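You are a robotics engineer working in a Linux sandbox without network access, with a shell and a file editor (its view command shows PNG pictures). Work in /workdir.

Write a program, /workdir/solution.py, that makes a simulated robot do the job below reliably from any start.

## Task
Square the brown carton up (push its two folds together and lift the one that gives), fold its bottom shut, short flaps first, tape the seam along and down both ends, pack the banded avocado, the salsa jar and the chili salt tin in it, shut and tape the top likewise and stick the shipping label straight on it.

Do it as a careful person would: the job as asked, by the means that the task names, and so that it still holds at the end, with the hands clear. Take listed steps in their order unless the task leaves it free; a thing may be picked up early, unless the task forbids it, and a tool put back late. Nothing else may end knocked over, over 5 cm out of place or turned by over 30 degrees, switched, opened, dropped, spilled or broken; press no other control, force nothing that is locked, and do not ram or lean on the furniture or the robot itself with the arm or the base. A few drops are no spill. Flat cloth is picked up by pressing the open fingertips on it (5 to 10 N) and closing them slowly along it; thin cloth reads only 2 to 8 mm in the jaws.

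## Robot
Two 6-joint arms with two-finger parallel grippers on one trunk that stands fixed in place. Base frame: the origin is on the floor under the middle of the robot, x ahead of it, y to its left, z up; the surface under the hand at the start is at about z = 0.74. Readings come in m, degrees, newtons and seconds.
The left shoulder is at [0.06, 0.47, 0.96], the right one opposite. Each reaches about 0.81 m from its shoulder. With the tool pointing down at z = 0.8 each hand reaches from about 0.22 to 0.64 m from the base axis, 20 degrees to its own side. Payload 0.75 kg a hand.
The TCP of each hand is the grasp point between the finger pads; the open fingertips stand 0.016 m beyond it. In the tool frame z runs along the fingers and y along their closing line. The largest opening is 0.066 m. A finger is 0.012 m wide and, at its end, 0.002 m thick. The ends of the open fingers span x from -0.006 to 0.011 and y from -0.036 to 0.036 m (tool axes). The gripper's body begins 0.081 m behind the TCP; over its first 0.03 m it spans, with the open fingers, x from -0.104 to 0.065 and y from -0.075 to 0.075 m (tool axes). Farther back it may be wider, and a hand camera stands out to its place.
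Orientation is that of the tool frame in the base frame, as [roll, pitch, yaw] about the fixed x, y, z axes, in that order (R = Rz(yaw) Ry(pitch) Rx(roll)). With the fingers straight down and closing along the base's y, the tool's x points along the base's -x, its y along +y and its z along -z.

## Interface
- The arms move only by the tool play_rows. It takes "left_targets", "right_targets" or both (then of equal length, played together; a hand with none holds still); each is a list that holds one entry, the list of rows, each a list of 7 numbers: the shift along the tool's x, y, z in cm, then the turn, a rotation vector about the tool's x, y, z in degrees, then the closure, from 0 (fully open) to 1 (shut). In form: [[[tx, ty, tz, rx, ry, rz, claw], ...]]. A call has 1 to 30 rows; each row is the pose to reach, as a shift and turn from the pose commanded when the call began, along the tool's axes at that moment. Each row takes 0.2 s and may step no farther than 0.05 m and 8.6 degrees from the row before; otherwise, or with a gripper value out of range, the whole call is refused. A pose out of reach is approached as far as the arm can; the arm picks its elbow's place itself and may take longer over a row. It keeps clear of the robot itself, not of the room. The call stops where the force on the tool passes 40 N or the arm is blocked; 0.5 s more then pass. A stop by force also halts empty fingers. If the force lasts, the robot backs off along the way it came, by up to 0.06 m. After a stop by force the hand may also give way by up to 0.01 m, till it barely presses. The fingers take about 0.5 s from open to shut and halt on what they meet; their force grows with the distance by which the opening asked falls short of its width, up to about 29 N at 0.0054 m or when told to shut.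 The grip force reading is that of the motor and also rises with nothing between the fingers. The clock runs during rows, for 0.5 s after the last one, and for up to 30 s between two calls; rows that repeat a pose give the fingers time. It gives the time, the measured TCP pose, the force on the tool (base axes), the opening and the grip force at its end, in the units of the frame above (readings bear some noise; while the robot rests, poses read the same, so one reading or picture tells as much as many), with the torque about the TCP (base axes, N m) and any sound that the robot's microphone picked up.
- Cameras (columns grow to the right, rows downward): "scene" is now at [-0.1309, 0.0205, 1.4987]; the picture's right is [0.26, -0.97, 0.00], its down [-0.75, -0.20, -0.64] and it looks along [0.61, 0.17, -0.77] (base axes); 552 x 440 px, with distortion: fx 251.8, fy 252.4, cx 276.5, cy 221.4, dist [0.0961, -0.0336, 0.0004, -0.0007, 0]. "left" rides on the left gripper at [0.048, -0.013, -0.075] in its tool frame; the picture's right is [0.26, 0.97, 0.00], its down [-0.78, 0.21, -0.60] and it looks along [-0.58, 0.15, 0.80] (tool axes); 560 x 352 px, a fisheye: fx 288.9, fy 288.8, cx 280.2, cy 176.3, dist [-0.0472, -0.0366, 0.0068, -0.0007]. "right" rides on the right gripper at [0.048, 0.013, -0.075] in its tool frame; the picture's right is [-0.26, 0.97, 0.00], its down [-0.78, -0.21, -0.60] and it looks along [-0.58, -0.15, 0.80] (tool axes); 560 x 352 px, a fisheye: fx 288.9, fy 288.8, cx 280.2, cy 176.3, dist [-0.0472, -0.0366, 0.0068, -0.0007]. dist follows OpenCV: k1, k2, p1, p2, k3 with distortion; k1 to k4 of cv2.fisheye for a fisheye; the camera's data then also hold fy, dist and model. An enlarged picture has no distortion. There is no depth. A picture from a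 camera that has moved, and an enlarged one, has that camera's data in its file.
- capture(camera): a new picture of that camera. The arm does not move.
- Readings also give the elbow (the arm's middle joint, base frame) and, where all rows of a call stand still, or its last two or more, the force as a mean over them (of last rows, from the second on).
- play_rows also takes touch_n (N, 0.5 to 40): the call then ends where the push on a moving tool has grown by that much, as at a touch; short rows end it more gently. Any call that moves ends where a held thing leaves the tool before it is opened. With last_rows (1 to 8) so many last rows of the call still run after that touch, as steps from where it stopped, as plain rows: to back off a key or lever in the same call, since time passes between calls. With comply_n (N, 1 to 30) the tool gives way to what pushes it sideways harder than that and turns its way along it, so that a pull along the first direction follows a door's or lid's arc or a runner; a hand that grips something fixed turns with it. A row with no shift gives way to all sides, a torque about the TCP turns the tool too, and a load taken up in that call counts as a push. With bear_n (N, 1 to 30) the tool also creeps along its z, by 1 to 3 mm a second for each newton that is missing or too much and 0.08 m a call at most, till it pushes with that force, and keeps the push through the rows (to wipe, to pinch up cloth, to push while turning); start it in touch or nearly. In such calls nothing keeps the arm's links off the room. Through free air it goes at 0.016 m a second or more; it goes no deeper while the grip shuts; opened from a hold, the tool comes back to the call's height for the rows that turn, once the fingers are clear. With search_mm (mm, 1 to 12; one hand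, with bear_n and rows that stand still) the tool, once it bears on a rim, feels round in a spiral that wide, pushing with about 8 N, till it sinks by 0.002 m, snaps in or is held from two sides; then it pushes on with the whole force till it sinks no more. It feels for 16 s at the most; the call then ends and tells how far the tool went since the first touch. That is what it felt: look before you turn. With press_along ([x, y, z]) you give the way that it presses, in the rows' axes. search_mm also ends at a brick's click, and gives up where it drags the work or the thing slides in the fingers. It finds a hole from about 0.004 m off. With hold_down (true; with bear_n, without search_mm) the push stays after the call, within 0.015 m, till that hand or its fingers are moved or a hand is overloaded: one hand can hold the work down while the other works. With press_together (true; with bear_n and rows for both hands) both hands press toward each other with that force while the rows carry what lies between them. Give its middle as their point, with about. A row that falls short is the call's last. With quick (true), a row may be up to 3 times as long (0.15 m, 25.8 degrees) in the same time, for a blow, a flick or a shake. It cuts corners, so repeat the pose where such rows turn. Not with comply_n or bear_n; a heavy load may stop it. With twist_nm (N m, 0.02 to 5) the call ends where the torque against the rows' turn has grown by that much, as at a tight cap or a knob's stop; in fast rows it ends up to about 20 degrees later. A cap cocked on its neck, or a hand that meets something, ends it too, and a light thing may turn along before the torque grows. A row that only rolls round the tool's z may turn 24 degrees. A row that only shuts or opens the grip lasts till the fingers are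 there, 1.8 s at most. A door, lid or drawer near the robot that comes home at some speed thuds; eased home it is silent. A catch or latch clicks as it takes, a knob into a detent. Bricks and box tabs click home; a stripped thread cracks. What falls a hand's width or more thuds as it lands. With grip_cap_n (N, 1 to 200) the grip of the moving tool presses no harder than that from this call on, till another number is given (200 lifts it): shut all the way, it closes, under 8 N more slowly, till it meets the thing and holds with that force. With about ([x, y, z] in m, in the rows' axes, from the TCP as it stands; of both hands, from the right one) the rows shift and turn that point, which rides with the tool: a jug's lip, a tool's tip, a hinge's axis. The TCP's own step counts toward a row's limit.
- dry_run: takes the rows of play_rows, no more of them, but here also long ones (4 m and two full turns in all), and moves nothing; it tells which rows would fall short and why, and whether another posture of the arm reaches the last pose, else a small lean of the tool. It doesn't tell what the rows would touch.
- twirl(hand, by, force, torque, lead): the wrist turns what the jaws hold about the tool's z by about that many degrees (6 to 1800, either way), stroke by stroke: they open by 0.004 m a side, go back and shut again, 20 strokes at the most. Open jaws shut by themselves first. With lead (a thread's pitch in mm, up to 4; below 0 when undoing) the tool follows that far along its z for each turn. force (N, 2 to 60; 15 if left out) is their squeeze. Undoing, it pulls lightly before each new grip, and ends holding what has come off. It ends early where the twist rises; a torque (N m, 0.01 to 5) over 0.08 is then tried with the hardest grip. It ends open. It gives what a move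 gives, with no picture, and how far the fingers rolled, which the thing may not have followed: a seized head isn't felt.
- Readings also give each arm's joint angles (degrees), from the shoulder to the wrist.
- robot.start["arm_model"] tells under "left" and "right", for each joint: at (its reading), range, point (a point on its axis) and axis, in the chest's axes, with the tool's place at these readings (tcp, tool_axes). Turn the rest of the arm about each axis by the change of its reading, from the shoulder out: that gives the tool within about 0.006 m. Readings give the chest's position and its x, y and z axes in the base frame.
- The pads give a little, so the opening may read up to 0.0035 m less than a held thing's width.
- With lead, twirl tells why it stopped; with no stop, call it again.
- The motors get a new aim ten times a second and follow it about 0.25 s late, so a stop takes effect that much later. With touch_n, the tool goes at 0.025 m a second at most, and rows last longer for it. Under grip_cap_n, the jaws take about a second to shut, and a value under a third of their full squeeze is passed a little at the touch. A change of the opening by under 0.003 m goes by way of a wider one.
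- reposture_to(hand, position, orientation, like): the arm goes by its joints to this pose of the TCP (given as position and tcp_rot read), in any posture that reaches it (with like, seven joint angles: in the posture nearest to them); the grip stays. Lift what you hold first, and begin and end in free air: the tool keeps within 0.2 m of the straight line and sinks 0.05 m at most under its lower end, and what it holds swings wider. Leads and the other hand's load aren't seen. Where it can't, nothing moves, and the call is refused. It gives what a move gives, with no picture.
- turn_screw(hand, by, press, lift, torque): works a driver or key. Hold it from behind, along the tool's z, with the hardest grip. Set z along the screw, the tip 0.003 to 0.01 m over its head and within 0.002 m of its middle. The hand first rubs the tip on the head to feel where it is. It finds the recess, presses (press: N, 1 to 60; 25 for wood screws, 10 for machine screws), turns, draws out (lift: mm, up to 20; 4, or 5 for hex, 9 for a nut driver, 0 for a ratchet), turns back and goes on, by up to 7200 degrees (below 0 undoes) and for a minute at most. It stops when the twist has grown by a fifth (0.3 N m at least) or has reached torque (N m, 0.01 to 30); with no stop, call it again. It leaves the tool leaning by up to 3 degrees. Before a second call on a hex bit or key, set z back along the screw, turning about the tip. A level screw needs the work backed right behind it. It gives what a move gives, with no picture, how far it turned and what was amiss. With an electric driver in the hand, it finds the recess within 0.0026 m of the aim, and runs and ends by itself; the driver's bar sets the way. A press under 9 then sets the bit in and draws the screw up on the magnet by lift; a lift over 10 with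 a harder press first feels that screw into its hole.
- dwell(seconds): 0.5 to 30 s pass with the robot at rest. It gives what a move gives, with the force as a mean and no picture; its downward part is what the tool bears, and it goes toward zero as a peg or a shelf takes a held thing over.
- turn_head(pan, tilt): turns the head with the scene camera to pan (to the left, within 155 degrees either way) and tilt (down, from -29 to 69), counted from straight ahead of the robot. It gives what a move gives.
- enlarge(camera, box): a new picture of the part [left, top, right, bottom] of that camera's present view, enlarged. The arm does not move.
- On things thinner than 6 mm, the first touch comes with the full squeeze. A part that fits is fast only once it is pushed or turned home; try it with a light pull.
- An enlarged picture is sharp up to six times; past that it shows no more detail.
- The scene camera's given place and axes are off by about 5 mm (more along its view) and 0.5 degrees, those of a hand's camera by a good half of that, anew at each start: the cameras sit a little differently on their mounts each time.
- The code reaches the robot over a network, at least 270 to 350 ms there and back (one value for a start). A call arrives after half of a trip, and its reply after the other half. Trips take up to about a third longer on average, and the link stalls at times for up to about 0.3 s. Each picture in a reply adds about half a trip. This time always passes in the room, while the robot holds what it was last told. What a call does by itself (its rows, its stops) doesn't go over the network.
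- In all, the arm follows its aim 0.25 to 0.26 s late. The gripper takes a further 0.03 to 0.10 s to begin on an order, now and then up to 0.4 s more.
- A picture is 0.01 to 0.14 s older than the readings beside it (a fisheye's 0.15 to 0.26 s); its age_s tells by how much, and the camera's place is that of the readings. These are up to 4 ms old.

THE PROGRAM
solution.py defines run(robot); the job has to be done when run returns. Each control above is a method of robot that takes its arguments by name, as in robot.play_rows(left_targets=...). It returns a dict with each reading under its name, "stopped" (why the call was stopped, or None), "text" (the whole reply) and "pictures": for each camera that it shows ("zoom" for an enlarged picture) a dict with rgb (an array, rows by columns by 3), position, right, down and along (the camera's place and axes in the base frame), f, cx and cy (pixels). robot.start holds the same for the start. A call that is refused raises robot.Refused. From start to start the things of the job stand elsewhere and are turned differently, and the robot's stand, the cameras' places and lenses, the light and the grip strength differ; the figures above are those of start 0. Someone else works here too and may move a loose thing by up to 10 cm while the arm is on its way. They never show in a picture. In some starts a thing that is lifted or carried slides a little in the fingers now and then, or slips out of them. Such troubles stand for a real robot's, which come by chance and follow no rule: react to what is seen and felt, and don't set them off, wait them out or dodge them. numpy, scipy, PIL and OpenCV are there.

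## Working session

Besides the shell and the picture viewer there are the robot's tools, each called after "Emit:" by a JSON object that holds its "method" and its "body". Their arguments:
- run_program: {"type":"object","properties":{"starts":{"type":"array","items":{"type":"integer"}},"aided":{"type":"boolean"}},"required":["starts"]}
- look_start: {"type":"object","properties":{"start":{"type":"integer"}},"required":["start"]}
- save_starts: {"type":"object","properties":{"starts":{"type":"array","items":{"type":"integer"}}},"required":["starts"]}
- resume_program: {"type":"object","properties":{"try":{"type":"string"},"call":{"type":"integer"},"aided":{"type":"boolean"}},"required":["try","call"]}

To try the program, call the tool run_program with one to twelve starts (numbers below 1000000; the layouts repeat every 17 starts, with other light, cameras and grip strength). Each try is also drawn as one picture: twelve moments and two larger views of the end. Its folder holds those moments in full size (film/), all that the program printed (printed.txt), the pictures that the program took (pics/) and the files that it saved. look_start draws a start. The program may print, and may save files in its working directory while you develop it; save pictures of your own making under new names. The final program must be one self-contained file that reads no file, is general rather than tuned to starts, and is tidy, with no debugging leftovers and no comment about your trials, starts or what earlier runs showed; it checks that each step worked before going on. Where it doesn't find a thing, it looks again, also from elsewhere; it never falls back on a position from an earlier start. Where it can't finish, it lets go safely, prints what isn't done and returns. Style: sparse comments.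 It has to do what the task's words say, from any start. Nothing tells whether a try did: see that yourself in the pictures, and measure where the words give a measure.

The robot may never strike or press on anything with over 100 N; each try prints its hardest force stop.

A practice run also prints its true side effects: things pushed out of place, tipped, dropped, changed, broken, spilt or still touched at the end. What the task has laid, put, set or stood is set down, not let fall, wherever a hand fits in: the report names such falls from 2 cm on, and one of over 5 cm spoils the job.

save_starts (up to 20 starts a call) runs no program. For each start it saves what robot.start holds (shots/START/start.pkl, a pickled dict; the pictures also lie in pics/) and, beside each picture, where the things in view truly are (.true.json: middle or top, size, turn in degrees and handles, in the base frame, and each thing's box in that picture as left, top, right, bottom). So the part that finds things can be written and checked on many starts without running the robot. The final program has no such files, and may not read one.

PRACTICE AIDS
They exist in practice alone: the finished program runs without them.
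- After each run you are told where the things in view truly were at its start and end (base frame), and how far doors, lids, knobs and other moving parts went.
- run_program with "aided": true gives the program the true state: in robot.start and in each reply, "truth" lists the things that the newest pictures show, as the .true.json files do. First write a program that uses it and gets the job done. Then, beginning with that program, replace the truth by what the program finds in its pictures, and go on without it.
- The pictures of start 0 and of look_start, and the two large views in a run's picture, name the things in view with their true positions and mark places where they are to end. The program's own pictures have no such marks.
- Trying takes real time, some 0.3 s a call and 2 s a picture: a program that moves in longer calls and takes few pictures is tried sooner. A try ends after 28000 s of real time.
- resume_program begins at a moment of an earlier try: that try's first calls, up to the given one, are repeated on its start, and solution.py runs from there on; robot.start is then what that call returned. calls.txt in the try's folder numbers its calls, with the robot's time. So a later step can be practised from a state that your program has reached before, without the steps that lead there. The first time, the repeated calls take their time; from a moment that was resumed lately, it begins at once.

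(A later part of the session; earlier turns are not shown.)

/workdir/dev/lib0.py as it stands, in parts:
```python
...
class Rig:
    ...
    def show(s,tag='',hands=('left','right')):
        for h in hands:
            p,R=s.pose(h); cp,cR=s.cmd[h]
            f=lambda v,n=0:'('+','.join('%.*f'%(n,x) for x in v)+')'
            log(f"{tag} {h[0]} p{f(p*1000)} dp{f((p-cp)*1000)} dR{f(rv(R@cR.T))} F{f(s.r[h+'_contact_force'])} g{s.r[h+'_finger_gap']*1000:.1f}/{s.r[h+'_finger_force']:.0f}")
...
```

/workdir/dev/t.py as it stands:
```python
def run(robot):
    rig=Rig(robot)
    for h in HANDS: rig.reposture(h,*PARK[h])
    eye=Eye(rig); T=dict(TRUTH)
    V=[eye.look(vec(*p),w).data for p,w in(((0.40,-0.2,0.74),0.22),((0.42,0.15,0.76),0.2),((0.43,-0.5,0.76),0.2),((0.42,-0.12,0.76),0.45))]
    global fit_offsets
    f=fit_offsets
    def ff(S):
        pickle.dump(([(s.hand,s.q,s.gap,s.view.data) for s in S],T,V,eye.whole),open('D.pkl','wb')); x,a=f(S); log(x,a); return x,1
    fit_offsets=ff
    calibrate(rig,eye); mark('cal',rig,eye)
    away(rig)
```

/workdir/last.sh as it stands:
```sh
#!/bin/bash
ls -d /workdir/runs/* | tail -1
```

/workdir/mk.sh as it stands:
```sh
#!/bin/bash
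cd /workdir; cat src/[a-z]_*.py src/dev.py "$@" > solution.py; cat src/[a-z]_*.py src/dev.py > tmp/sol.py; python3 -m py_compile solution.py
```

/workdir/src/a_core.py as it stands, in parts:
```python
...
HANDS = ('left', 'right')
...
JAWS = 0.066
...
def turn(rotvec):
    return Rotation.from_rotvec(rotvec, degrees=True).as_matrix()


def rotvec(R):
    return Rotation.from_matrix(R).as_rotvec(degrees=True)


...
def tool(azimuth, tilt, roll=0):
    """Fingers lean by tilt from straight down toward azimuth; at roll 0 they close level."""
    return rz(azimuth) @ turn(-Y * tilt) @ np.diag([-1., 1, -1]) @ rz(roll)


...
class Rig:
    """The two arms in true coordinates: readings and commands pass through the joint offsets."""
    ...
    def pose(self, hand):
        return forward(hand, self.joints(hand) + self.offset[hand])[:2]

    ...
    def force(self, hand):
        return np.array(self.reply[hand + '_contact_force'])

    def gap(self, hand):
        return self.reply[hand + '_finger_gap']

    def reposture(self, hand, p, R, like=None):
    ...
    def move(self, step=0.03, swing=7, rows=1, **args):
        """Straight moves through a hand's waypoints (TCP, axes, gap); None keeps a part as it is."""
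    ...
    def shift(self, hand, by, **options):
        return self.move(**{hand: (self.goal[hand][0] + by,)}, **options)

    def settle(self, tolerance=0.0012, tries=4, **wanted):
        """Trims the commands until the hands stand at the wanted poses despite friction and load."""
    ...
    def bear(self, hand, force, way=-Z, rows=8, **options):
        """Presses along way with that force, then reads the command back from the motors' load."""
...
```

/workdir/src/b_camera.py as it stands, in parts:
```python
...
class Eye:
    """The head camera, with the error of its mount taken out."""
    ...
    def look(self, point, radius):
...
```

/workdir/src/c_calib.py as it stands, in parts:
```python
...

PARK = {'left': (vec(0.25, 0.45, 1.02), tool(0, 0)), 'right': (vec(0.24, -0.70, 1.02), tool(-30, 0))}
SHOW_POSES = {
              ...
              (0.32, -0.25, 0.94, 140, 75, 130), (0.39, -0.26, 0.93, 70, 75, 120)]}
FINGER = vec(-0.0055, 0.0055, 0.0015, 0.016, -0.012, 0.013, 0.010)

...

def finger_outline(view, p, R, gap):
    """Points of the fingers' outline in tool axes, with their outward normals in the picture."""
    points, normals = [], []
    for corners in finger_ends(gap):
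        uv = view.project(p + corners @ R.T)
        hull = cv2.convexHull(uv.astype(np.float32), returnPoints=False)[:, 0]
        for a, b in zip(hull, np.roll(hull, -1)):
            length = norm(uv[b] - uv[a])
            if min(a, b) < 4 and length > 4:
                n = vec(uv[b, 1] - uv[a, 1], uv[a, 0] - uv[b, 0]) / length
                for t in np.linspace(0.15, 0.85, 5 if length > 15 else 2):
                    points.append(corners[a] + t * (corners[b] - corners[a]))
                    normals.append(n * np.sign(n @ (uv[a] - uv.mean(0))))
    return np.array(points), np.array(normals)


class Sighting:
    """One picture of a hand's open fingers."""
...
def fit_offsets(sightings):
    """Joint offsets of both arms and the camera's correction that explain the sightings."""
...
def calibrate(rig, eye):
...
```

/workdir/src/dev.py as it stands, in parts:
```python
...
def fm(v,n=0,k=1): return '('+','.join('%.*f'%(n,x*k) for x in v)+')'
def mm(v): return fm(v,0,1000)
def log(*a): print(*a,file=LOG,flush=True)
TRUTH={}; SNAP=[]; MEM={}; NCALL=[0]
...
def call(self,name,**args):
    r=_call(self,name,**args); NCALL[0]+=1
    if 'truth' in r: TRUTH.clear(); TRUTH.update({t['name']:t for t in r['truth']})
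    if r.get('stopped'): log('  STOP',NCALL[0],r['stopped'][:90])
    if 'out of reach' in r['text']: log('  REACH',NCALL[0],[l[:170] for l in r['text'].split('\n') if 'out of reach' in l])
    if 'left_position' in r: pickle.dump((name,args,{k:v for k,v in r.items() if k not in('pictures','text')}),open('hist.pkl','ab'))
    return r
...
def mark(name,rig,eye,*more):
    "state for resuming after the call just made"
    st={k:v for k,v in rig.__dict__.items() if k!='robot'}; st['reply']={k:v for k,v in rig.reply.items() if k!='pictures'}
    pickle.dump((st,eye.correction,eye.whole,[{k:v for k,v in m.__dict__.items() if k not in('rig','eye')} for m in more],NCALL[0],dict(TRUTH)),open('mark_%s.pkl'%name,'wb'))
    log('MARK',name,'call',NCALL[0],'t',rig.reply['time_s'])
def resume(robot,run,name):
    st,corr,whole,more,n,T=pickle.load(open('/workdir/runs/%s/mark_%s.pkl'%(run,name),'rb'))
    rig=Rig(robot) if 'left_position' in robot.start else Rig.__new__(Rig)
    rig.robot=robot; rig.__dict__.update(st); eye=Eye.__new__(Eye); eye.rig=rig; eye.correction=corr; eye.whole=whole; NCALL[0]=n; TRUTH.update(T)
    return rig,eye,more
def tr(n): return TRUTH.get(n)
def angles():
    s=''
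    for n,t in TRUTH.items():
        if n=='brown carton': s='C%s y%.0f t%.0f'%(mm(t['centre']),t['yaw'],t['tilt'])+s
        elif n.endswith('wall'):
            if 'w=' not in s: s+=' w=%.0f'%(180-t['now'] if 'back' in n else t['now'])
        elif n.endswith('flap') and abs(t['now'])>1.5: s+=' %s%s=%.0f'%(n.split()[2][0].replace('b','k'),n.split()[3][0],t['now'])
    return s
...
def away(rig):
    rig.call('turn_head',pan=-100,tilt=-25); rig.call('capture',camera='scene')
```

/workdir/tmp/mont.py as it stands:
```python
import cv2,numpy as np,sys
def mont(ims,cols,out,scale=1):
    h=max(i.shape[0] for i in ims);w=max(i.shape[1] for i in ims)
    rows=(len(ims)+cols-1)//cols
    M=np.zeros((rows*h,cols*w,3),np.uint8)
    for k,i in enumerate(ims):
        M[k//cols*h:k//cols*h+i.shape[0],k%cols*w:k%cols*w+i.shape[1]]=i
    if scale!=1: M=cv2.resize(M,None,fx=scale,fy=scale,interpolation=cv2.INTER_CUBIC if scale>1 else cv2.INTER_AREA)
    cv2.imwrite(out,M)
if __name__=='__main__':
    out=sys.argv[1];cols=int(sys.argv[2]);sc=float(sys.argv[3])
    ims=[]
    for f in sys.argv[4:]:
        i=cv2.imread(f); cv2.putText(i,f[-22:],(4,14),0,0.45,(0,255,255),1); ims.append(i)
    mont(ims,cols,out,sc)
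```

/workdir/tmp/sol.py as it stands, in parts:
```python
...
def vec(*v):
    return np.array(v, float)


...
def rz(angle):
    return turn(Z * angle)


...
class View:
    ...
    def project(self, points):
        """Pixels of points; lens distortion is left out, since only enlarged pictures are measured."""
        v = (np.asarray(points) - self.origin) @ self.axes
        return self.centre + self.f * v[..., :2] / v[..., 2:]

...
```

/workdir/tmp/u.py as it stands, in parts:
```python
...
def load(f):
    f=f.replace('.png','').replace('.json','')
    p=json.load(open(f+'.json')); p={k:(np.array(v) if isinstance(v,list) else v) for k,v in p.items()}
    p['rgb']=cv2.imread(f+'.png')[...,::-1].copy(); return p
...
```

View /workdir/tmp/m.png

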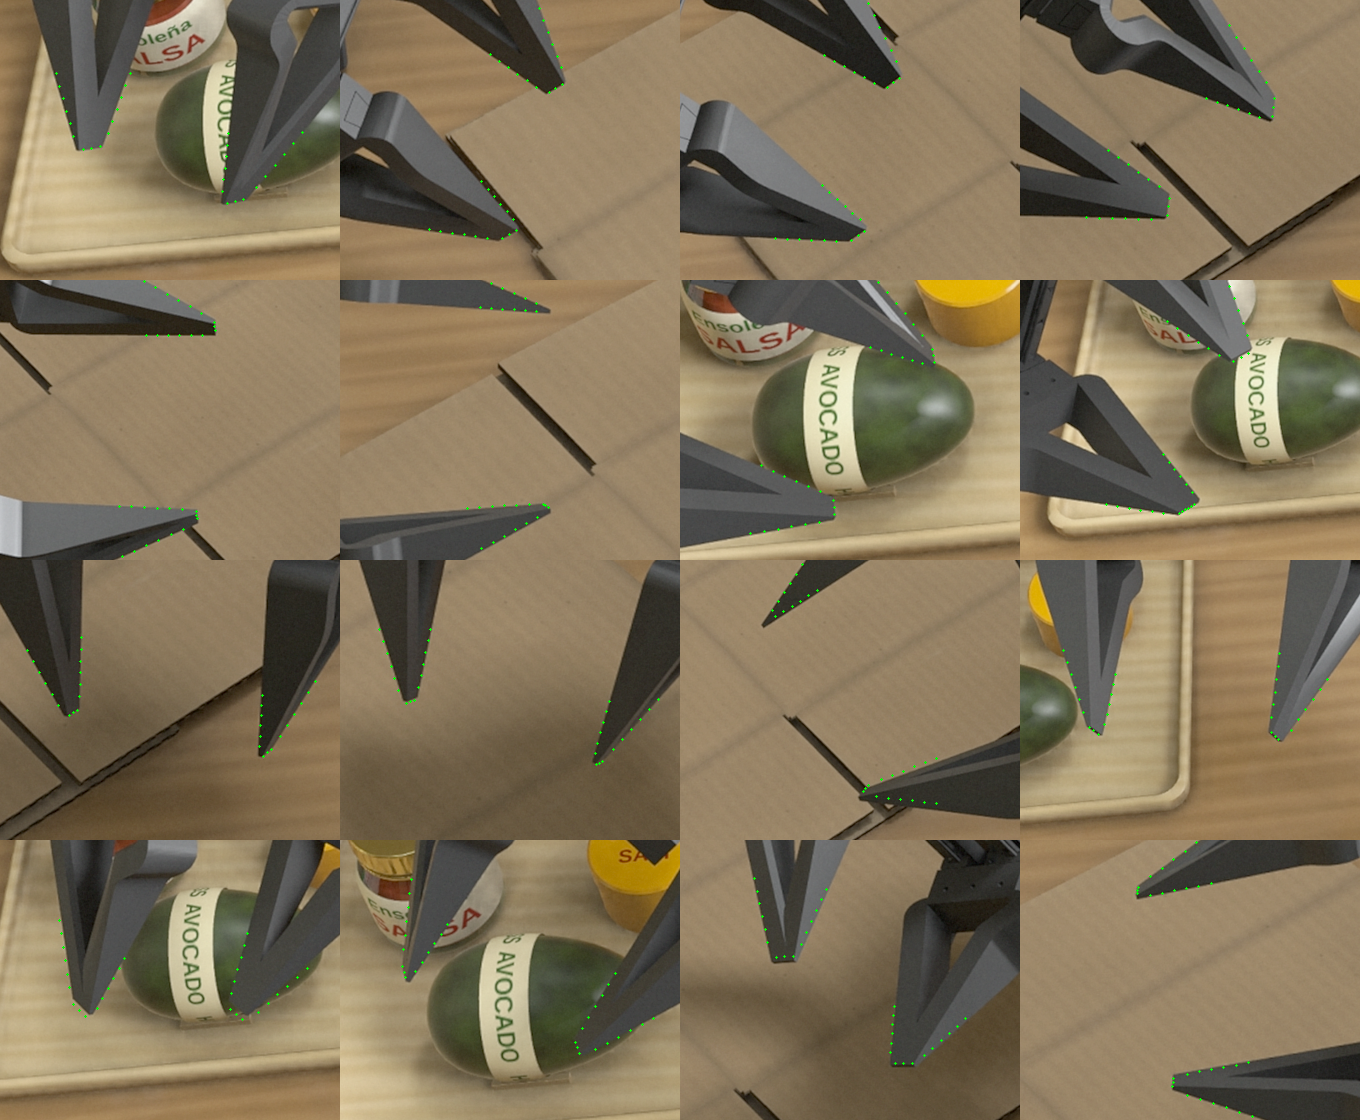

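```bash
cd /workdir; python3 - <<'E'
import re
s=open('src/c_calib.py').read()
a=s.index('FINGER = '); b=s.index('def finger_outline')
s=s[:a]+'''FINGER_END = np.array([(x, y, 16.5) for x in (-0.4, 10) for y in (0.15, 1.15)]
                      + [(x, y, -12) for x in (-10.9, 15) for y in (2.8, 14.1)]) / 1000


def finger_ends(gap):
    """Corners of the ends of both fingers in tool axes, the four at the tip first."""
    return (FINGER_END + Y * gap / 2) * vec([1, 1, 1], [1, -1, 1])[:, None]


'''+s[b:]
open('src/c_calib.py','w').write(s)
E
./mk.sh dev/t.py; cat > tmp/c4.py <<'E'
import os,sys; os.environ['OFFLINE']='1'; sys.path.insert(0,'tmp')
from sol import *
ims=[]
for r in sys.argv[1:]:
    D,T,V,W=pickle.load(open(r+'/D.pkl','rb')); S=[Sighting(h,q,g,View(p)) for h,q,g,p in D]
    x,a=fit_offsets(S); print(x,a)
    for k in (0,1):
        im=(255*(V[k]['rgb'][...,::-1]/255)**.7).astype(np.uint8).copy(); im=cv2.resize(im,None,fx=1.4,fy=1.4,interpolation=cv2.INTER_CUBIC)
        for corr,col in ((np.zeros(6),(0,0,255)),(x[12:],(0,255,0))):
            v=View(V[k],corr); c=T['brown carton']; R=rz(c['yaw']); C=np.array(c['centre'])
            P=[C+R@vec(a,b,0.002) for a in (-.1,.04,.1,.24) for b in (-.12,-.05,.05,.12)]
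            for n in('salsa jar','chili salt tin'):
                t=T[n]; P+=[vec(*t['centre'][:2],t['foot_top_z'][1])+rz(a)@X*t['size'][0]/2 for a in range(0,360,30)]
            t=T['shipping label']; P+=[t['centre']+rz(t['yaw'])@vec(a*.038,b*.057,0) for a in(-1,1) for b in (-1,1)]
            for p in v.project(np.array(P)): cv2.circle(im,tuple(map(int,((p+.5)*1.4-.5).round())),1,col,-1)
        ims.append(im[:610,:770])
cv2.imwrite('tmp/m.png',np.vstack([np.hstack(ims[i:i+2]) for i in range(0,len(ims),2)]))
E
python3 tmp/c4.py runs/023_start4 runs/023_start11
```

```text
[ 0.7429 -0.0804  0.0479 -1.1132  1.2865 -0.0981  1.8095 -0.0664  0.3622 -3.942   1.5192 -2.6604  0.5564 -0.3144  0.7686 -0.0143 -0.0099 -0.0041] 0.8146453089244852
[ 1.606   0.3931 -0.2618 -3.1276 -1.1279  3.2834  1.5227  0.1169  0.1573 -4.2767  0.8987  1.6418  0.4324 -0.412   0.0361 -0.004  -0.0123 -0.005 ] 0.9084821428571429
```

View /workdir/tmp/m.png

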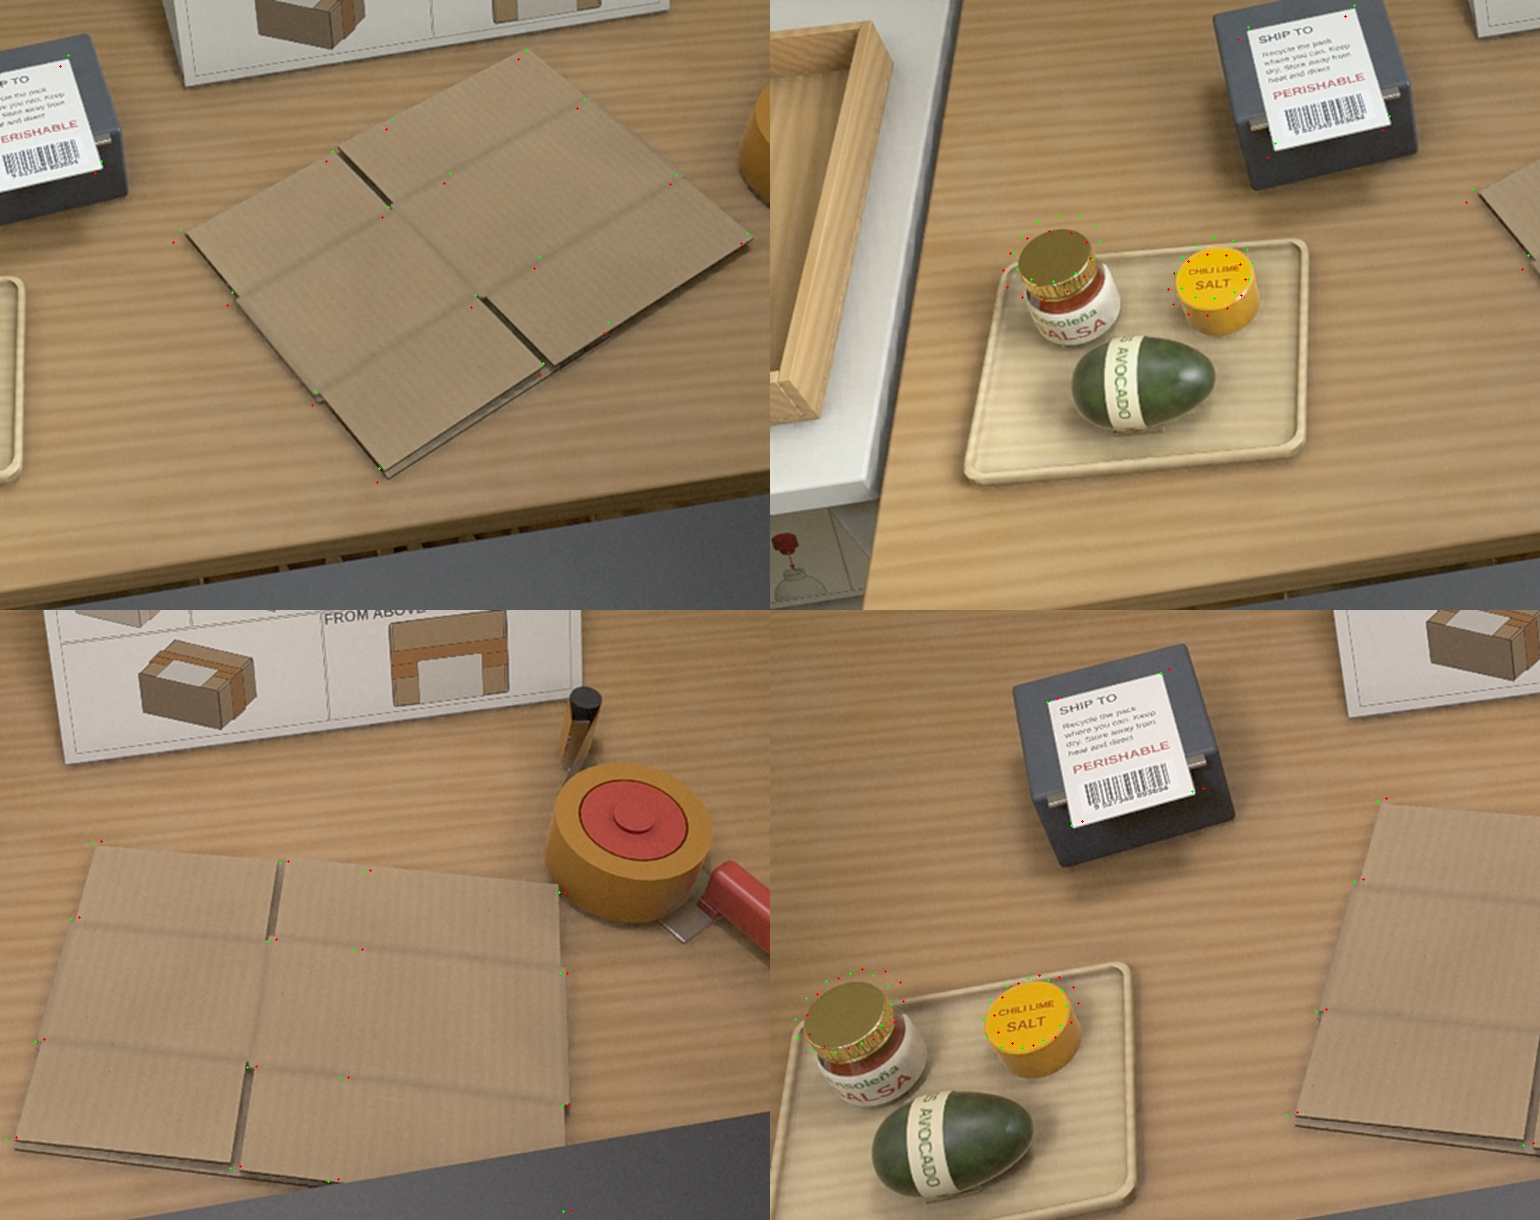

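```bash
cd /workdir; cat runs/023_start11/log.txt; sed -n 20,30p runs/023_start11/calls.txt | cut -c1-260; ls runs/023_start11 runs/023_start11/film; python3 - <<'E'
import pickle
f=open('runs/023_start11/hist.pkl','rb')
while 1:
    try: n,a,r=pickle.load(f)
    except EOFError: break
    if n=='reposture_to': print(a['hand'],[round(v,2) for v in a['position']],r[a['hand']+'_position'],r[a['hand']+'_joint angles'],r[a['hand']+'_contact_force'],r['time_s'],r['stopped'])
E
```

```text
  STOP 26 stopped (right hand): the force on the tool passed its limit at 40 N (the readings are fro
[ 1.3264  0.3455 -0.5008 -3.3186 -0.2038  4.707   1.3954  0.1825 -0.3316 -4.9423  1.2544  4.4048  0.208  -0.3625 -0.2816 -0.0016 -0.0078 -0.0028] 0.6120331950207469
MARK cal call 42 t 52.9
20 22.5 s enlarge
21 24.9 s reposture_to
22 25.2 s enlarge
23 27.3 s reposture_to
24 27.6 s enlarge
25 30.2 s reposture_to
26 31.6 s reposture_to
27 31.8 s enlarge
28 34.3 s reposture_to
29 34.6 s enlarge
30 36.8 s reposture_to
runs/023_start11:
D.pkl
calls.txt
film
film.png
hist.pkl
log.txt
mark_cal.pkl
pics
printed.txt
solution.py

runs/023_start11/film:
00_0s.png
01_7s.png
02_7s.png
03_14s.png
04_20s.png
05_27s.png
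06_34s.png
07_40s.png
08_47s.png
09_53s.png
10_58s.png
11_58s.png
left [0.25, 0.45, 1.02] [0.2507, 0.4496, 1.0186] [6.1, -31.2, 0.0, 126.8, 0.0, 85.1, 6.0] [4.0, -1.4, 4.2] 1.8 None
right [0.24, -0.7, 1.02] [0.2649, -0.6783, 1.0199] [-46.1, -11.7, 0.0, 110.6, 0.9, 81.6, -24.5] [14.4, 16.5, 8.4] 4.9 None
left [0.26, 0.14, 0.92] [0.2584, 0.1431, 0.9149] [48.7, 36.2, 0.0, 75.9, 20.7, 109.0, 8.1] [-8.3, 8.2, 0.6] 11.1 None
left [0.38, -0.08, 0.9] [0.3749, -0.0764, 0.8878] [47.7, 48.8, 0.0, 59.4, 52.4, 58.7, -85.5] [-9.0, 11.6, 1.1] 13.7 None
left [0.23, -0.12, 1.05] [0.2274, -0.123, 1.0285] [62.2, 29.0, 0.0, 72.4, 57.6, 49.5, -75.8] [6.8, -13.4, 0.7] 15.5 None
left [0.25, -0.21, 0.98] [0.2503, -0.2068, 0.9661] [63.1, 50.9, 0.0, 51.5, 72.3, 46.0, 3.8] [-7.2, 15.3, 1.3] 18.0 None
left [0.23, -0.17, 1.07] [0.2307, -0.1741, 1.0432] [62.6, 41.8, 0.0, 73.4, 119.4, 56.7, 34.1] [7.0, -14.8, -4.1] 20.3 None
left [0.39, -0.15, 0.92] [0.3919, -0.145, 0.9077] [51.5, 53.9, 0.0, 68.2, 117.7, 43.9, 0.1] [-7.4, 10.9, 3.7] 22.2 None
left [0.29, 0.14, 0.89] [0.2886, 0.14, 0.8819] [37.7, 8.9, 0.0, 132.7, 85.7, 37.4, -14.3] [5.7, -3.2, -4.3] 24.9 None
left [0.24, 0.14, 0.96] [0.2366, 0.1411, 0.9552] [30.5, 20.2, 0.0, 120.0, 76.1, 88.2, -19.6] [-6.9, 2.7, 1.6] 27.3 None
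left [0.25, 0.45, 1.02] [0.25, 0.4492, 1.0178] [6.0, -31.4, 0.0, 127.0, 0.3, 85.0, 5.8] [6.2, -0.8, 4.3] 30.2 None
right [0.29, -0.28, 0.87] [0.2658, -0.6753, 1.0129] [-45.8, -11.1, 0.0, 111.3, 1.3, 81.4, -25.5] [2.1, -0.8, -3.4] 31.6 stopped (right hand): the force on the tool passed its limit at 40 N (the readings are from after the stop); the commanded pose is now the measured one
right [0.39, -0.29, 0.88] [0.3855, -0.2924, 0.8758] [14.3, 25.0, 0.0, 99.1, 27.8, 80.4, -125.9] [-6.4, -2.2, 2.4] 34.3 None
right [0.22, -0.2, 1.03] [0.2202, -0.2001, 1.0251] [39.5, -31.8, 0.0, 142.0, 57.4, 39.3, -117.2] [4.9, 2.8, 1.7] 36.8 None
right [0.22, 0.04, 1.01] [0.2207, 0.0387, 1.0014] [51.9, 50.1, 0.0, 53.4, 75.4, 104.6, -95.6] [-9.1, -10.6, 0.7] 40.0 None
right [0.26, 0.14, 0.95] [0.2605, 0.1374, 0.9388] [57.6, 53.1, 0.0, 44.1, 55.1, 72.2, 15.2] [0.6, 1.1, 1.1] 42.8 None
right [0.31, 0.14, 0.9] [0.3125, 0.1368, 0.8925] [53.6, 56.0, 0.0, 50.0, 63.0, 62.1, 27.7] [2.2, 1.8, 2.1] 44.5 None
right [0.32, -0.25, 0.94] [0.3203, -0.2496, 0.9304] [13.3, 30.4, 0.0, 103.3, 52.9, 104.1, -12.1] [7.6, 2.8, -4.5] 47.0 None
right [0.39, -0.26, 0.93] [0.3883, -0.259, 0.9223] [6.3, 12.5, 0.0, 138.8, 104.9, 64.0, -29.7] [7.0, -0.3, -6.3] 49.4 None
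right [0.24, -0.7, 1.02] [0.2584, -0.6704, 1.0004] [-47.6, -10.1, 0.0, 112.9, 3.2, 82.0, -23.1] [7.5, 22.0, -18.5] 52.9 None
```

```bash
cd /workdir; python3 tmp/mont.py tmp/m.png 2 1 runs/023_start11/film/06_34s.png runs/023_start11/film/11_58s.png; cat runs/023_start11/printed.txt | head; python3 - <<'E'
import json,glob
for s in range(17):
    T=json.load(open(glob.glob('shots/%d/pics/*scene.true.json'%s)[0])) if glob.glob('shots/%d/pics/*scene.true.json'%s) else None
    if T is None: print(glob.glob('shots/%d/*'%s)); break
    T=T if isinstance(T,list) else T.get('things',T)
    print(s,[(t['name'],t.get('centre'),t.get('size')) for t in T if not any(k in t['name'] for k in ('carton','avocado','salsa','chili','label','gun','tray','leaflet','feeder'))])
E
```

```text
0 []
1 []
2 []
3 []
4 []
5 []
6 []
7 []
8 []
9 []
10 []
11 []
12 []
13 []
14 []
15 []
16 []
```

View /workdir/tmp/m.png

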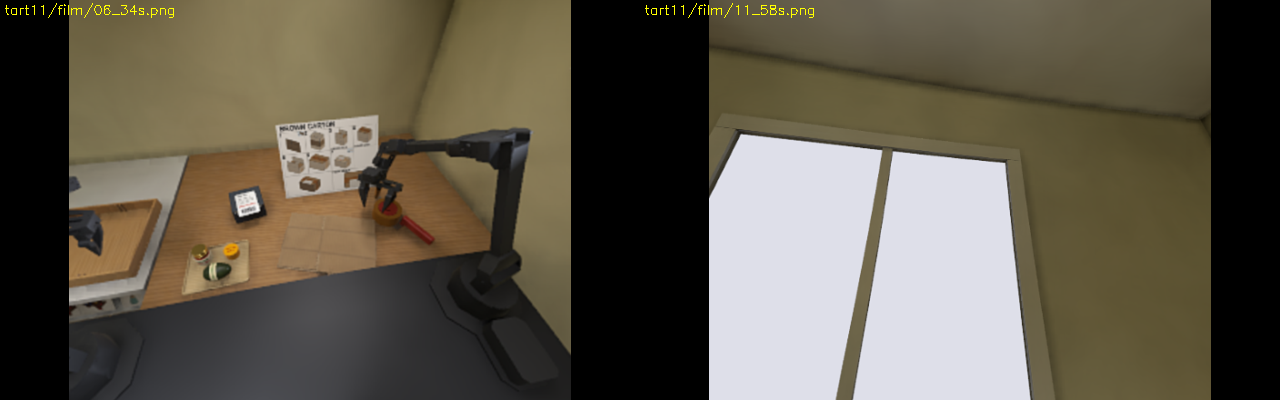

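```bash
cd /workdir; grep -n "gun" dev/lib0.py | head -30; sed -n '/^def gunR/,$p' dev/lib0.py; ls runs
```

```text
183:def gunR(az,phi):
184:    "gun upright, travelling toward azimuth az; phi<0 leans the handle forward"
187:def gunP(P,RG): return (np.array(P)+RG@(GRIP-ROLLER),RG@HOLD[0])
188:def guntrue(r):
189:    t=tr(r,'red tape gun')
194:def gunpose(g):
196:    t,c,h=guntrue(g.r); R0=g.pose('right')[1]@HOLD[0].T
202:def gunlog(g,tag):
203:    t=tr(g.r,'red tape gun'); p,R=g.pose('right'); RG=R@HOLD[0].T
207:        c,Rt=gunpose(g); x=('true',f((c+Rt@ROLLER)*1000),'dR',f(rv(RG.T@Rt)),'tilt',t['tilt'])
def gunR(az,phi):
    "gun upright, travelling toward azimuth az; phi<0 leans the handle forward"
    m=Rz(az)[:,0]; R=np.c_[-Z_,-m,np.cross(-Z_,-m)]
    return R@Rz(-phi)
def gunP(P,RG): return (np.array(P)+RG@(GRIP-ROLLER),RG@HOLD[0])
def guntrue(r):
    t=tr(r,'red tape gun')
    if not t: return None
    from scipy.optimize import least_squares
    c=A(*t['centre']); h=A(*t['handles'][0])-c
    return t,c,h
def gunpose(g):
    from scipy.optimize import least_squares
    t,c,h=guntrue(g.r); R0=g.pose('right')[1]@HOLD[0].T
    def f(v):
        R=Rot.from_rotvec(v).as_matrix()@R0
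        return np.r_[(R@A(-0.093,-0.0175,0)-h)*1000,np.degrees(np.arccos(R[2,2]))-t['tilt'],v*5]
    R=Rot.from_rotvec(least_squares(f,np.zeros(3)).x).as_matrix()@R0
    return c,R
def gunlog(g,tag):
    t=tr(g.r,'red tape gun'); p,R=g.pose('right'); RG=R@HOLD[0].T
    f=lambda v,n=0:'('+','.join('%.*f'%(n,x) for x in v)+')'
    x=()
    if t:
        c,Rt=gunpose(g); x=('true',f((c+Rt@ROLLER)*1000),'dR',f(rv(RG.T@Rt)),'tilt',t['tilt'])
    log(tag,'roller',f((p+RG@(ROLLER-GRIP))*1000),'F',f(g.r['right_contact_force']),'T',f(g.r['right_torque'],1),'gap %.1f'%(g.r['right_finger_gap']*1000),*x)
002_start0
003_start0
004_start0
005_start0
006_start0
007_start0
008_start0
009_start0
010_start0
011_start4
012_start4
013_start11
014_start11
015_start11
016_start4
017_start4
018_start4
019_start4
020_start4
021_start11
021_start4
022_start4
023_start11
023_start4
```

```bash
cd /workdir; python3 - <<'E'
s=open('src/c_calib.py').read()
s=s.replace("PARK = {'left': (vec(0.25, 0.45, 1.02), tool(0, 0)), 'right': (vec(0.24, -0.70, 1.02), tool(-30, 0))}","PARK = {'left': (vec(0.25, 0.45, 1.04), tool(0, 0)), 'right': (vec(0.25, -0.48, 1.04), tool(0, 0))}")
open('src/c_calib.py','w').write(s)
E
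cat >> src/dev.py <<'E'
def shot(eye,name,p,r=0.15):
    v=eye.look(np.array(p,float),r); cv2.imwrite('s_%s.png'%name,(255*(v.rgb[...,::-1]/255)**.75).astype(np.uint8)); return v
def handshot(rig,h,name):
    p=rig.call('capture',camera=h)['pictures'][h]; cv2.imwrite('s_%s.png'%name,p['rgb'][...,::-1]); return p
def begin(robot):
    rig=Rig(robot)
    for h in HANDS: rig.reposture(h,*PARK[h])
    eye=Eye(rig); calibrate(rig,eye); log(rig.offset,eye.correction); eye.look(vec(.42,-.12,.76),.5); mark('cal',rig,eye); return rig,eye
def guntrue(R0):
    t=tr('red tape gun'); c=vec(*t['centre']); h=vec(*t['handles'][0])-c
    def f(v):
        R=turn(v)@R0
        return np.r_[(R@vec(-0.093,-0.0175,0)-h)*1000,np.degrees(np.arccos(R[2,2]))-t['tilt'],v*.05]
    return c,turn(least_squares(f,np.zeros(3)).x)@R0
E
cat > dev/t.py <<'E'
GRIP=vec(-0.052,-0.0175,-0.001); ROLLER=vec(0.1415,-0.0505,0); HOLD=[tool(0,40)]
def gunR(az,phi):
    m=rz(az)[:,0]; return np.c_[-Z,-m,np.cross(Z,m)]@rz(-phi)
def gunP(P,RG): return (np.array(P)+RG@(GRIP-ROLLER),RG@HOLD[0])
def gunlog(rig,tag):
    p,R=rig.pose('right'); RG=R@HOLD[0].T; x=()
    if tr('red tape gun'):
        c,Rt=guntrue(RG); x=('true',mm(c+Rt@ROLLER),'dR',fm(rotvec(RG.T@Rt)),'grip',mm(Rt.T@(p-c)))
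    log(tag,'roller',mm(p+RG@(ROLLER-GRIP)),'F',fm(rig.force('right')),'gap %.1f'%(rig.gap('right')*1000),*x,angles())
def run(robot):
    rig,eye=begin(robot)
    t=tr('red tape gun'); c=vec(*t['centre']); RG=rz(t['yaw']); R=RG@tool(0,36); p=c+RG@GRIP
    rig.move(right=[(p+Z*.15,R,JAWS),(p-R[:,2]*.06,R)])
    rig.settle(right=(p-R[:,2]*.06,R)); rig.shift('right',R[:,2]*.06,step=.015); rig.settle(right=(p,R)); shot(eye,'a',p,.12); gunlog(rig,'at')
    rig.move(right=(None,None,0),rows=2); rig.move(right=(),rows=3); gunlog(rig,'shut')
    rig.shift('right',Z*.06,step=.01); shot(eye,'b',p,.2); gunlog(rig,'lift')
    rig.shift('right',Z*.12); 
    c=tr('brown carton'); C=vec(*c['centre']); u=rz(c['yaw'])[:,0]; P0=C+u*.07+X*.06; P0[2]=.748+.012
    rig.move(right=gunP(P0+Z*.06,gunR(180,-10)),step=.02,swing=5); shot(eye,'c',P0+Z*.15,.25); gunlog(rig,'up'); handshot(rig,'right','d')
    mark('gun',rig,eye); away(rig)
E
./mk.sh dev/t.py
```

```text
(no output)
```

Emit:
{"method": "run_program", "body": {"starts": [4], "aided": true}}

```text
start 4: the program ran to its end; ended at 77 s after 54 calls; force stops 0; side effects: gk gun is still touched; picture: runs/024_start4/film.png
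truly, at the start (base frame, m): brown carton middle [0.421, -0.201, 0.742], turned -65.0 degrees; banded avocado middle [0.355, 0.155, 0.772], turned -94.0 degrees; brown carton inside top [0.38, -0.22, 0.813], turned -65.0 degrees; salsa jar middle [0.429, 0.202, 0.778], turned -94.0 degrees; chili salt tin middle [0.423, 0.112, 0.761], turned -94.0 degrees; shipping label middle [0.551, 0.036, 0.815], turned -82.0 degrees; goods tray middle [0.392, 0.16, 0.746], turned -94.0 degrees; brown carton left bottom flap middle [0.333, -0.209, 0.748], turned to 0.0 degrees (shut 90.0, open 0.0); brown carton front bottom flap middle [0.343, -0.238, 0.742], turned to 0.0 degrees (shut 90.0, open 0.0); brown carton left wall middle [0.408, -0.174, 0.748], turned to 2.0 degrees (shut 90.0, open 0.0); brown carton back bottom flap middle [0.401, -0.365, 0.751], turned to 0.0 degrees (shut 90.0, open 0.0); label feeder middle [0.576, 0.039, 0.777], turned -82.0 degrees; brown carton back wall middle [0.48, -0.328, 0.751], turned to 178.0 degrees (shut 90.0, open 0.0); brown carton left top flap middle [0.483, -0.14, 0.748], turned to 0.0 degrees (shut 90.0, open 0.0); brown carton front top flap middle [0.499, -0.165, 0.742], turned to 0.0 degrees (shut 90.0, open 0.0); brown carton back top flap middle [0.558, -0.292, 0.751], turned to 0.0 degrees (shut 90.0, open 0.0)
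truly, at the end (base frame, m): brown carton middle [0.421, -0.201, 0.742], turned -65.0 degrees; banded avocado middle [0.355, 0.155, 0.772], turned -94.0 degrees; brown carton inside top [0.38, -0.22, 0.813], turned -65.0 degrees; salsa jar middle [0.429, 0.202, 0.778], turned -94.0 degrees; chili salt tin middle [0.423, 0.112, 0.761], turned -94.0 degrees; shipping label middle [0.551, 0.036, 0.815], turned -82.0 degrees; red tape gun middle [0.536, -0.266, 0.96], turned -6.0 degrees; brown carton back top flap middle [0.558, -0.292, 0.751], turned to 0.0 degrees (shut 90.0, open 0.0); brown carton back wall middle [0.48, -0.328, 0.751], turned to 178.0 degrees (shut 90.0, open 0.0); brown carton front top flap middle [0.499, -0.165, 0.742], turned to 0.0 degrees (shut 90.0, open 0.0); brown carton left top flap middle [0.483, -0.14, 0.748], turned to 0.0 degrees (shut 90.0, open 0.0); brown carton left wall middle [0.408, -0.174, 0.748], turned to 2.0 degrees (shut 90.0, open 0.0); carton leaflet middle [0.748, -0.288, 0.873], turned -87.0 degrees; brown carton back bottom flap middle [0.401, -0.365, 0.751], turned to 0.0 degrees (shut 90.0, open 0.0); brown carton front bottom flap middle [0.343, -0.238, 0.742], turned to 0.0 degrees (shut 90.0, open 0.0); brown carton left bottom flap middle [0.333, -0.209, 0.748], turned to 0.0 degrees (shut 90.0, open 0.0)
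truly, parts that move: brown carton left bottom flap turns from 90 (shut) to 0 (open) degrees: 0 at the start, 0 to 0 on the way, 0 at the end; brown carton front bottom flap turns from 90 (shut) to 0 (open) degrees: 0 at the start, 0 to 0 on the way, 0 at the end; brown carton left wall turns from 90 (shut) to 0 (open) degrees: 2 at the start, 2 to 2 on the way, 2 at the end; brown carton back bottom flap turns from 90 (shut) to 0 (open) degrees: 0 at the start, 0 to 0 on the way, 0 at the end; brown carton back wall turns from 90 (shut) to 0 (open) degrees: 178 at the start, 178 to 178 on the way, 178 at the end; brown carton left top flap turns from 90 (shut) to 0 (open) degrees: 0 at the start, 0 to 0 on the way, 0 at the end; brown carton front top flap turns from 90 (shut) to 0 (open) degrees: 0 at the start, 0 to 0 on the way, 0 at the end; brown carton back top flap turns from 90 (shut) to 0 (open) degrees: 0 at the start, 0 to 0 on the way, 0 at the end
```

```bash
cd /workdir; cat > show.sh <<'E'
#!/bin/bash
# show.sh [cols] [scale] : log + montage of s_*.png of newest run
d=$(./last.sh); echo $d; cat $d/log.txt | cut -c1-230 | tail -${N:-60}; tail -5 $d/printed.txt | cut -c1-300
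ls $d/s_*.png >/dev/null 2>&1 && python3 tmp/mont2.py ${1:-3} ${2:-0.8} $(ls -tr $d/s_*.png | sort)
E
cat > tmp/mont2.py <<'E'
import sys,cv2,numpy as np,os
c=int(sys.argv[1]); k=float(sys.argv[2]); ims=[]
for f in sys.argv[3:]:
    im=cv2.imread(f); s=k*min(552/im.shape[1],443/im.shape[0]); im=cv2.resize(im,None,fx=s,fy=s,interpolation=cv2.INTER_AREA)
    o=np.zeros((int(443*k)+1,int(552*k)+1,3),np.uint8); o[:im.shape[0],:im.shape[1]]=im
    cv2.putText(o,os.path.basename(f)[2:-4],(4,16),0,.55,(0,255,255),2); ims.append(o)
c=min(c,len(ims))
while len(ims)%c: ims.append(ims[0]*0)
cv2.imwrite('/workdir/tmp/m.png',np.vstack([np.hstack(ims[i:i+c]) for i in range(0,len(ims),c)]))
E
chmod +x show.sh; ./show.sh 2 1
```

```text
/workdir/runs/024_start4
{'left': array([ 0.6862, -0.0433,  0.0236, -1.0722,  1.3353,  0.0005]), 'right': array([ 1.8003, -0.0465,  0.3469, -3.9843,  1.4201, -2.6026])} [ 0.4933 -0.1871  0.7167 -0.0129 -0.0087 -0.0031]
MARK cal call 39 t 51.7
at roller (582,-587,753) F (-4,3,2) gap 66.1 true (583,-587,769) dR (-0,-4,0) grip (-52,-17,-2) C(421,-201,742) y-65 t0 w=2
shut roller (584,-585,756) F (-2,1,4) gap 21.7 true (584,-586,769) dR (0,-4,0) grip (-51,-16,-1) C(421,-201,742) y-65 t0 w=2
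lift roller (581,-586,803) F (3,-4,-10) gap 21.7 true (580,-587,802) dR (-1,1,-0) grip (-51,-17,-2) C(421,-201,742) y-65 t0 w=2
up roller (498,-273,806) F (-11,-2,-5) gap 21.7 true (504,-269,812) dR (-1,0,-0) grip (-46,-25,2) C(421,-201,742) y-65 t0 w=2
MARK gun call 52 t 73.5
```

View /workdir/tmp/m.png

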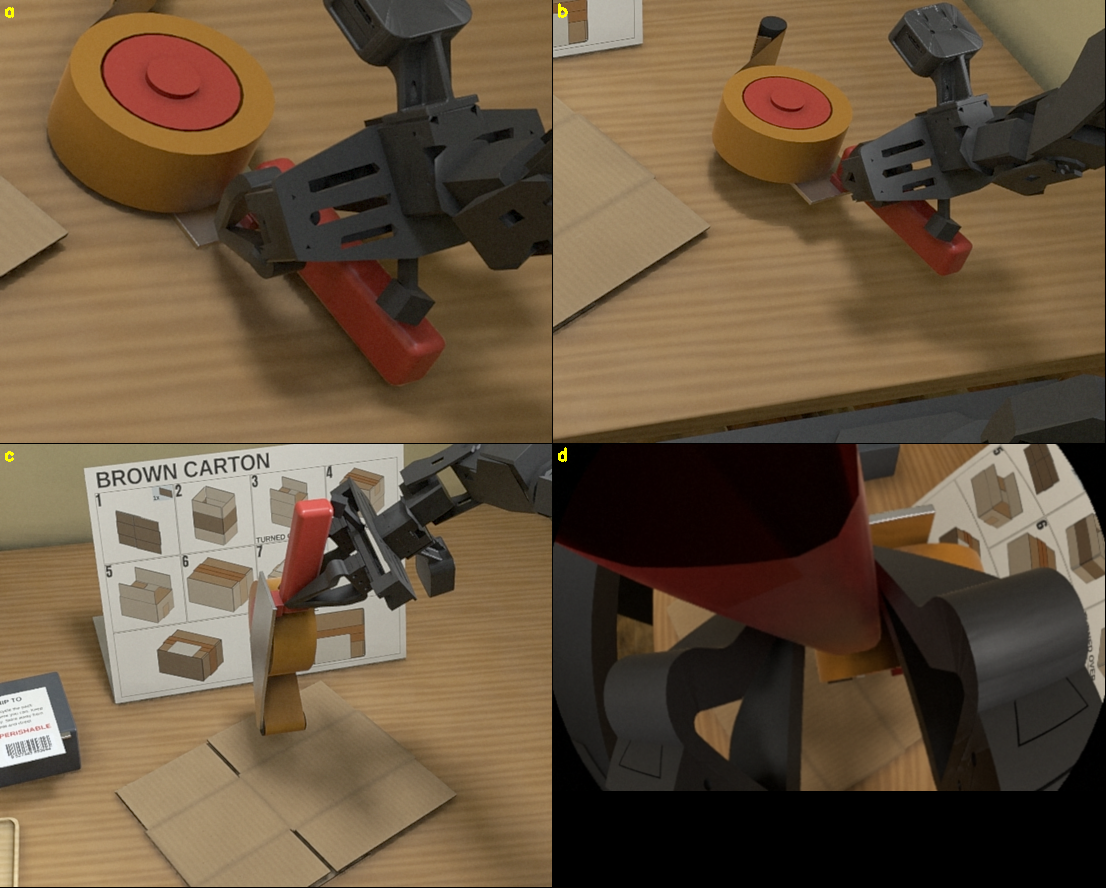

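```bash
cd /workdir; python3 - <<'E'
s=open('dev/t.py').read()
open('dev/gun0.py','w').write(s[:s.index('def run')])
E
cat > dev/t.py <<'E'
def run(robot):
    rig,eye,_=resume(robot,'024_start4','gun')
    def roller(): p,R=rig.goal['right']; return p+R@HOLD[0].T@(ROLLER-GRIP)
    def say(tag):
        gunlog(rig,tag); t=[l for l in rig.reply['text'].split('\n') if not l.startswith(('left_','right_','time','chest','head'))]; log('   ',[l[:200] for l in t if 'truth' not in l][:4])
    P=roller(); P[2]=.748+.012+.01
    rig.move(right=gunP(P,gunR(180,-10))); eye.look(P+Z*.1,.25); say('near')
    rig.bear('right',3,rows=10); say('bear'); shot(eye,'a',P,.1)
    for k in range(2):
        rig.shift('right',-X*.05,step=.01); shot(eye,'b%d'%k,P-X*.05,.13);say('roll')
    mark('rolled',rig,eye)
    P=roller()
    for phi in (20,45,60):
        rig.move(right=gunP(P,gunR(180,phi)),step=.02,swing=5); shot(eye,'c%d'%phi,P+Z*.03,.15); say('phi%d'%phi)
    rig.shift('right',Z*.05,step=.01); shot(eye,'d',P+Z*.03,.15); say('lift'); log(list(TRUTH))
    away(rig)
E
./mk.sh dev/gun0.py dev/t.py
```

```text
(no output)
```

Emit:
{"method": "resume_program", "body": {"try": "024_start4", "call": 52, "aided": true}}

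```text
start 4: the program crashed; ended at 90 s after 12 calls; force stops 0; side effects: gk gun is still touched; picture: runs/025_start4/film.png
truly, at the start (base frame, m): brown carton middle [0.421, -0.201, 0.742], turned -65.0 degrees; banded avocado middle [0.355, 0.155, 0.772], turned -94.0 degrees; brown carton inside top [0.38, -0.22, 0.813], turned -65.0 degrees; salsa jar middle [0.429, 0.202, 0.778], turned -94.0 degrees; chili salt tin middle [0.423, 0.112, 0.761], turned -94.0 degrees; shipping label middle [0.551, 0.036, 0.815], turned -82.0 degrees; goods tray middle [0.392, 0.16, 0.746], turned -94.0 degrees; brown carton left bottom flap middle [0.333, -0.209, 0.748], turned to 0.0 degrees (shut 90.0, open 0.0); brown carton front bottom flap middle [0.343, -0.238, 0.742], turned to 0.0 degrees (shut 90.0, open 0.0); brown carton left wall middle [0.408, -0.174, 0.748], turned to 2.0 degrees (shut 90.0, open 0.0); brown carton back bottom flap middle [0.401, -0.365, 0.751], turned to 0.0 degrees (shut 90.0, open 0.0); label feeder middle [0.576, 0.039, 0.777], turned -82.0 degrees; brown carton back wall middle [0.48, -0.328, 0.751], turned to 178.0 degrees (shut 90.0, open 0.0); brown carton left top flap middle [0.483, -0.14, 0.748], turned to 0.0 degrees (shut 90.0, open 0.0); brown carton front top flap middle [0.499, -0.165, 0.742], turned to 0.0 degrees (shut 90.0, open 0.0); brown carton back top flap middle [0.558, -0.292, 0.751], turned to 0.0 degrees (shut 90.0, open 0.0)
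truly, at the end (base frame, m): brown carton middle [0.421, -0.201, 0.742], turned -65.0 degrees; banded avocado middle [0.355, 0.155, 0.772], turned -94.0 degrees; brown carton inside top [0.38, -0.22, 0.814], turned -65.0 degrees; salsa jar middle [0.429, 0.202, 0.778], turned -94.0 degrees; chili salt tin middle [0.423, 0.112, 0.761], turned -94.0 degrees; shipping label middle [0.551, 0.036, 0.815], turned -82.0 degrees; red tape gun middle [0.555, -0.266, 0.838], turned -180.0 degrees; brown carton back top flap middle [0.558, -0.292, 0.75], turned to 0.6 degrees (shut 90.0, open 0.0); brown carton back wall middle [0.479, -0.328, 0.751], turned to 178.0 degrees (shut 90.0, open 0.0); carton leaflet middle [0.748, -0.288, 0.873], turned -87.0 degrees; brown carton front top flap middle [0.499, -0.165, 0.742], turned to 0.1 degrees (shut 90.0, open 0.0); brown carton left top flap middle [0.483, -0.14, 0.748], turned to 0.0 degrees (shut 90.0, open 0.0); brown carton left wall middle [0.408, -0.174, 0.748], turned to 2.0 degrees (shut 90.0, open 0.0); brown carton back bottom flap middle [0.401, -0.365, 0.751], turned to 0.0 degrees (shut 90.0, open 0.0); brown carton front bottom flap middle [0.342, -0.238, 0.742], turned to 0.1 degrees (shut 90.0, open 0.0); brown carton left bottom flap middle [0.333, -0.209, 0.748], turned to 0.0 degrees (shut 90.0, open 0.0)
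truly, parts that move: brown carton left bottom flap turns from 90 (shut) to 0 (open) degrees: 0 at the start, 0 to 0 on the way, 0 at the end; brown carton front bottom flap turns from 90 (shut) to 0 (open) degrees: 0 at the start, 0 to 0.1 on the way, 0.1 at the end; brown carton left wall turns from 90 (shut) to 0 (open) degrees: 2 at the start, 2 to 2 on the way, 2 at the end; brown carton back bottom flap turns from 90 (shut) to 0 (open) degrees: 0 at the start, 0 to 0 on the way, 0 at the end; brown carton back wall turns from 90 (shut) to 0 (open) degrees: 178 at the start, 178 to 178 on the way, 178 at the end; brown carton left top flap turns from 90 (shut) to 0 (open) degrees: 0 at the start, 0 to 0 on the way, 0 at the end; brown carton front top flap turns from 90 (shut) to 0 (open) degrees: 0 at the start, 0 to 0.1 on the way, 0.1 at the end; brown carton back top flap turns from 90 (shut) to 0 (open) degrees: 0 at the start, 0 to 0.6 on the way, 0.6 at the end
Traceback (most recent call last):
  File "solution.py", line 476, in run
    rig.move(right=gunP(P,gunR(180,phi)),step=.02,swing=5); shot(eye,'c%d'%phi,P+Z*.03,.15); say('phi%d'%phi)
    ~~~~~~~~^^^^^^^^^^^^^^^^^^^^^^^^^^^^^^^^^^^^^^^^^^^^^^
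  File "solution.py", line 214, in move
    return self.play(path, **args)
           ~~~~~~~~~^^^^^^^^^^^^^^
  File "solution.py", line 181, in play
    raise Failed(f'the {h} hand cannot reach {np.round(p, 2)}')
<run_path>.Failed: the right hand cannot reach [ 0.58 -0.26  0.85]
```

```bash
cd /workdir; ./show.sh 3 .9
```

```text
/workdir/runs/025_start4
near roller (503,-270,762) F (1,-0,-0) gap 21.7 true (511,-269,768) dR (-2,0,0) grip (-47,-25,0) C(421,-201,742) y-65 t0 w=2
    ["right joints allow a turn about the tool's z of: [100.0, -240.0]"]
bear roller (506,-266,757) F (-1,1,3) gap 21.7 true (513,-264,764) dR (-2,0,0) grip (-46,-25,1) C(421,-201,742) y-65 t0 w=2
    ["right joints allow a turn about the tool's z of: [100.0, -240.0]"]
roll roller (461,-267,757) F (10,1,4) gap 21.7 true (468,-264,764) dR (-0,-0,0) grip (-47,-25,2) C(421,-201,742) y-65 t0 w=2
    ["right joints allow a turn about the tool's z of: [110.0, -230.0]"]
roll roller (410,-266,757) F (9,0,2) gap 21.7 true (416,-264,764) dR (-2,0,0) grip (-46,-25,2) C(421,-201,742) y-65 t0 w=2
    ["right joints allow a turn about the tool's z of: [110.0, -230.0]"]
MARK rolled call 60 t 83.7
phi20 roller (398,-264,758) F (-11,-0,-1) gap 21.7 true (409,-262,765) dR (1,-0,-1) grip (-42,-26,1) C(421,-201,742) y-65 t0 w=2
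    ["right joints allow a turn about the tool's z of: [80.0, -260.0]"]
phi45 roller (406,-264,771) F (-39,-3,7) gap 21.7 true (420,-269,772) dR (-1,-1,0) grip (-41,-25,-2) C(421,-201,742) y-65 t0 w=2
    ["right joints allow a turn about the tool's z of: [50.0, -300.0]"]
    return self.play(path, **args)
           ~~~~~~~~~^^^^^^^^^^^^^^
  File "solution.py", line 181, in play
    raise Failed(f'the {h} hand cannot reach {np.round(p, 2)}')
<run_path>.Failed: the right hand cannot reach [ 0.58 -0.26  0.85]
```

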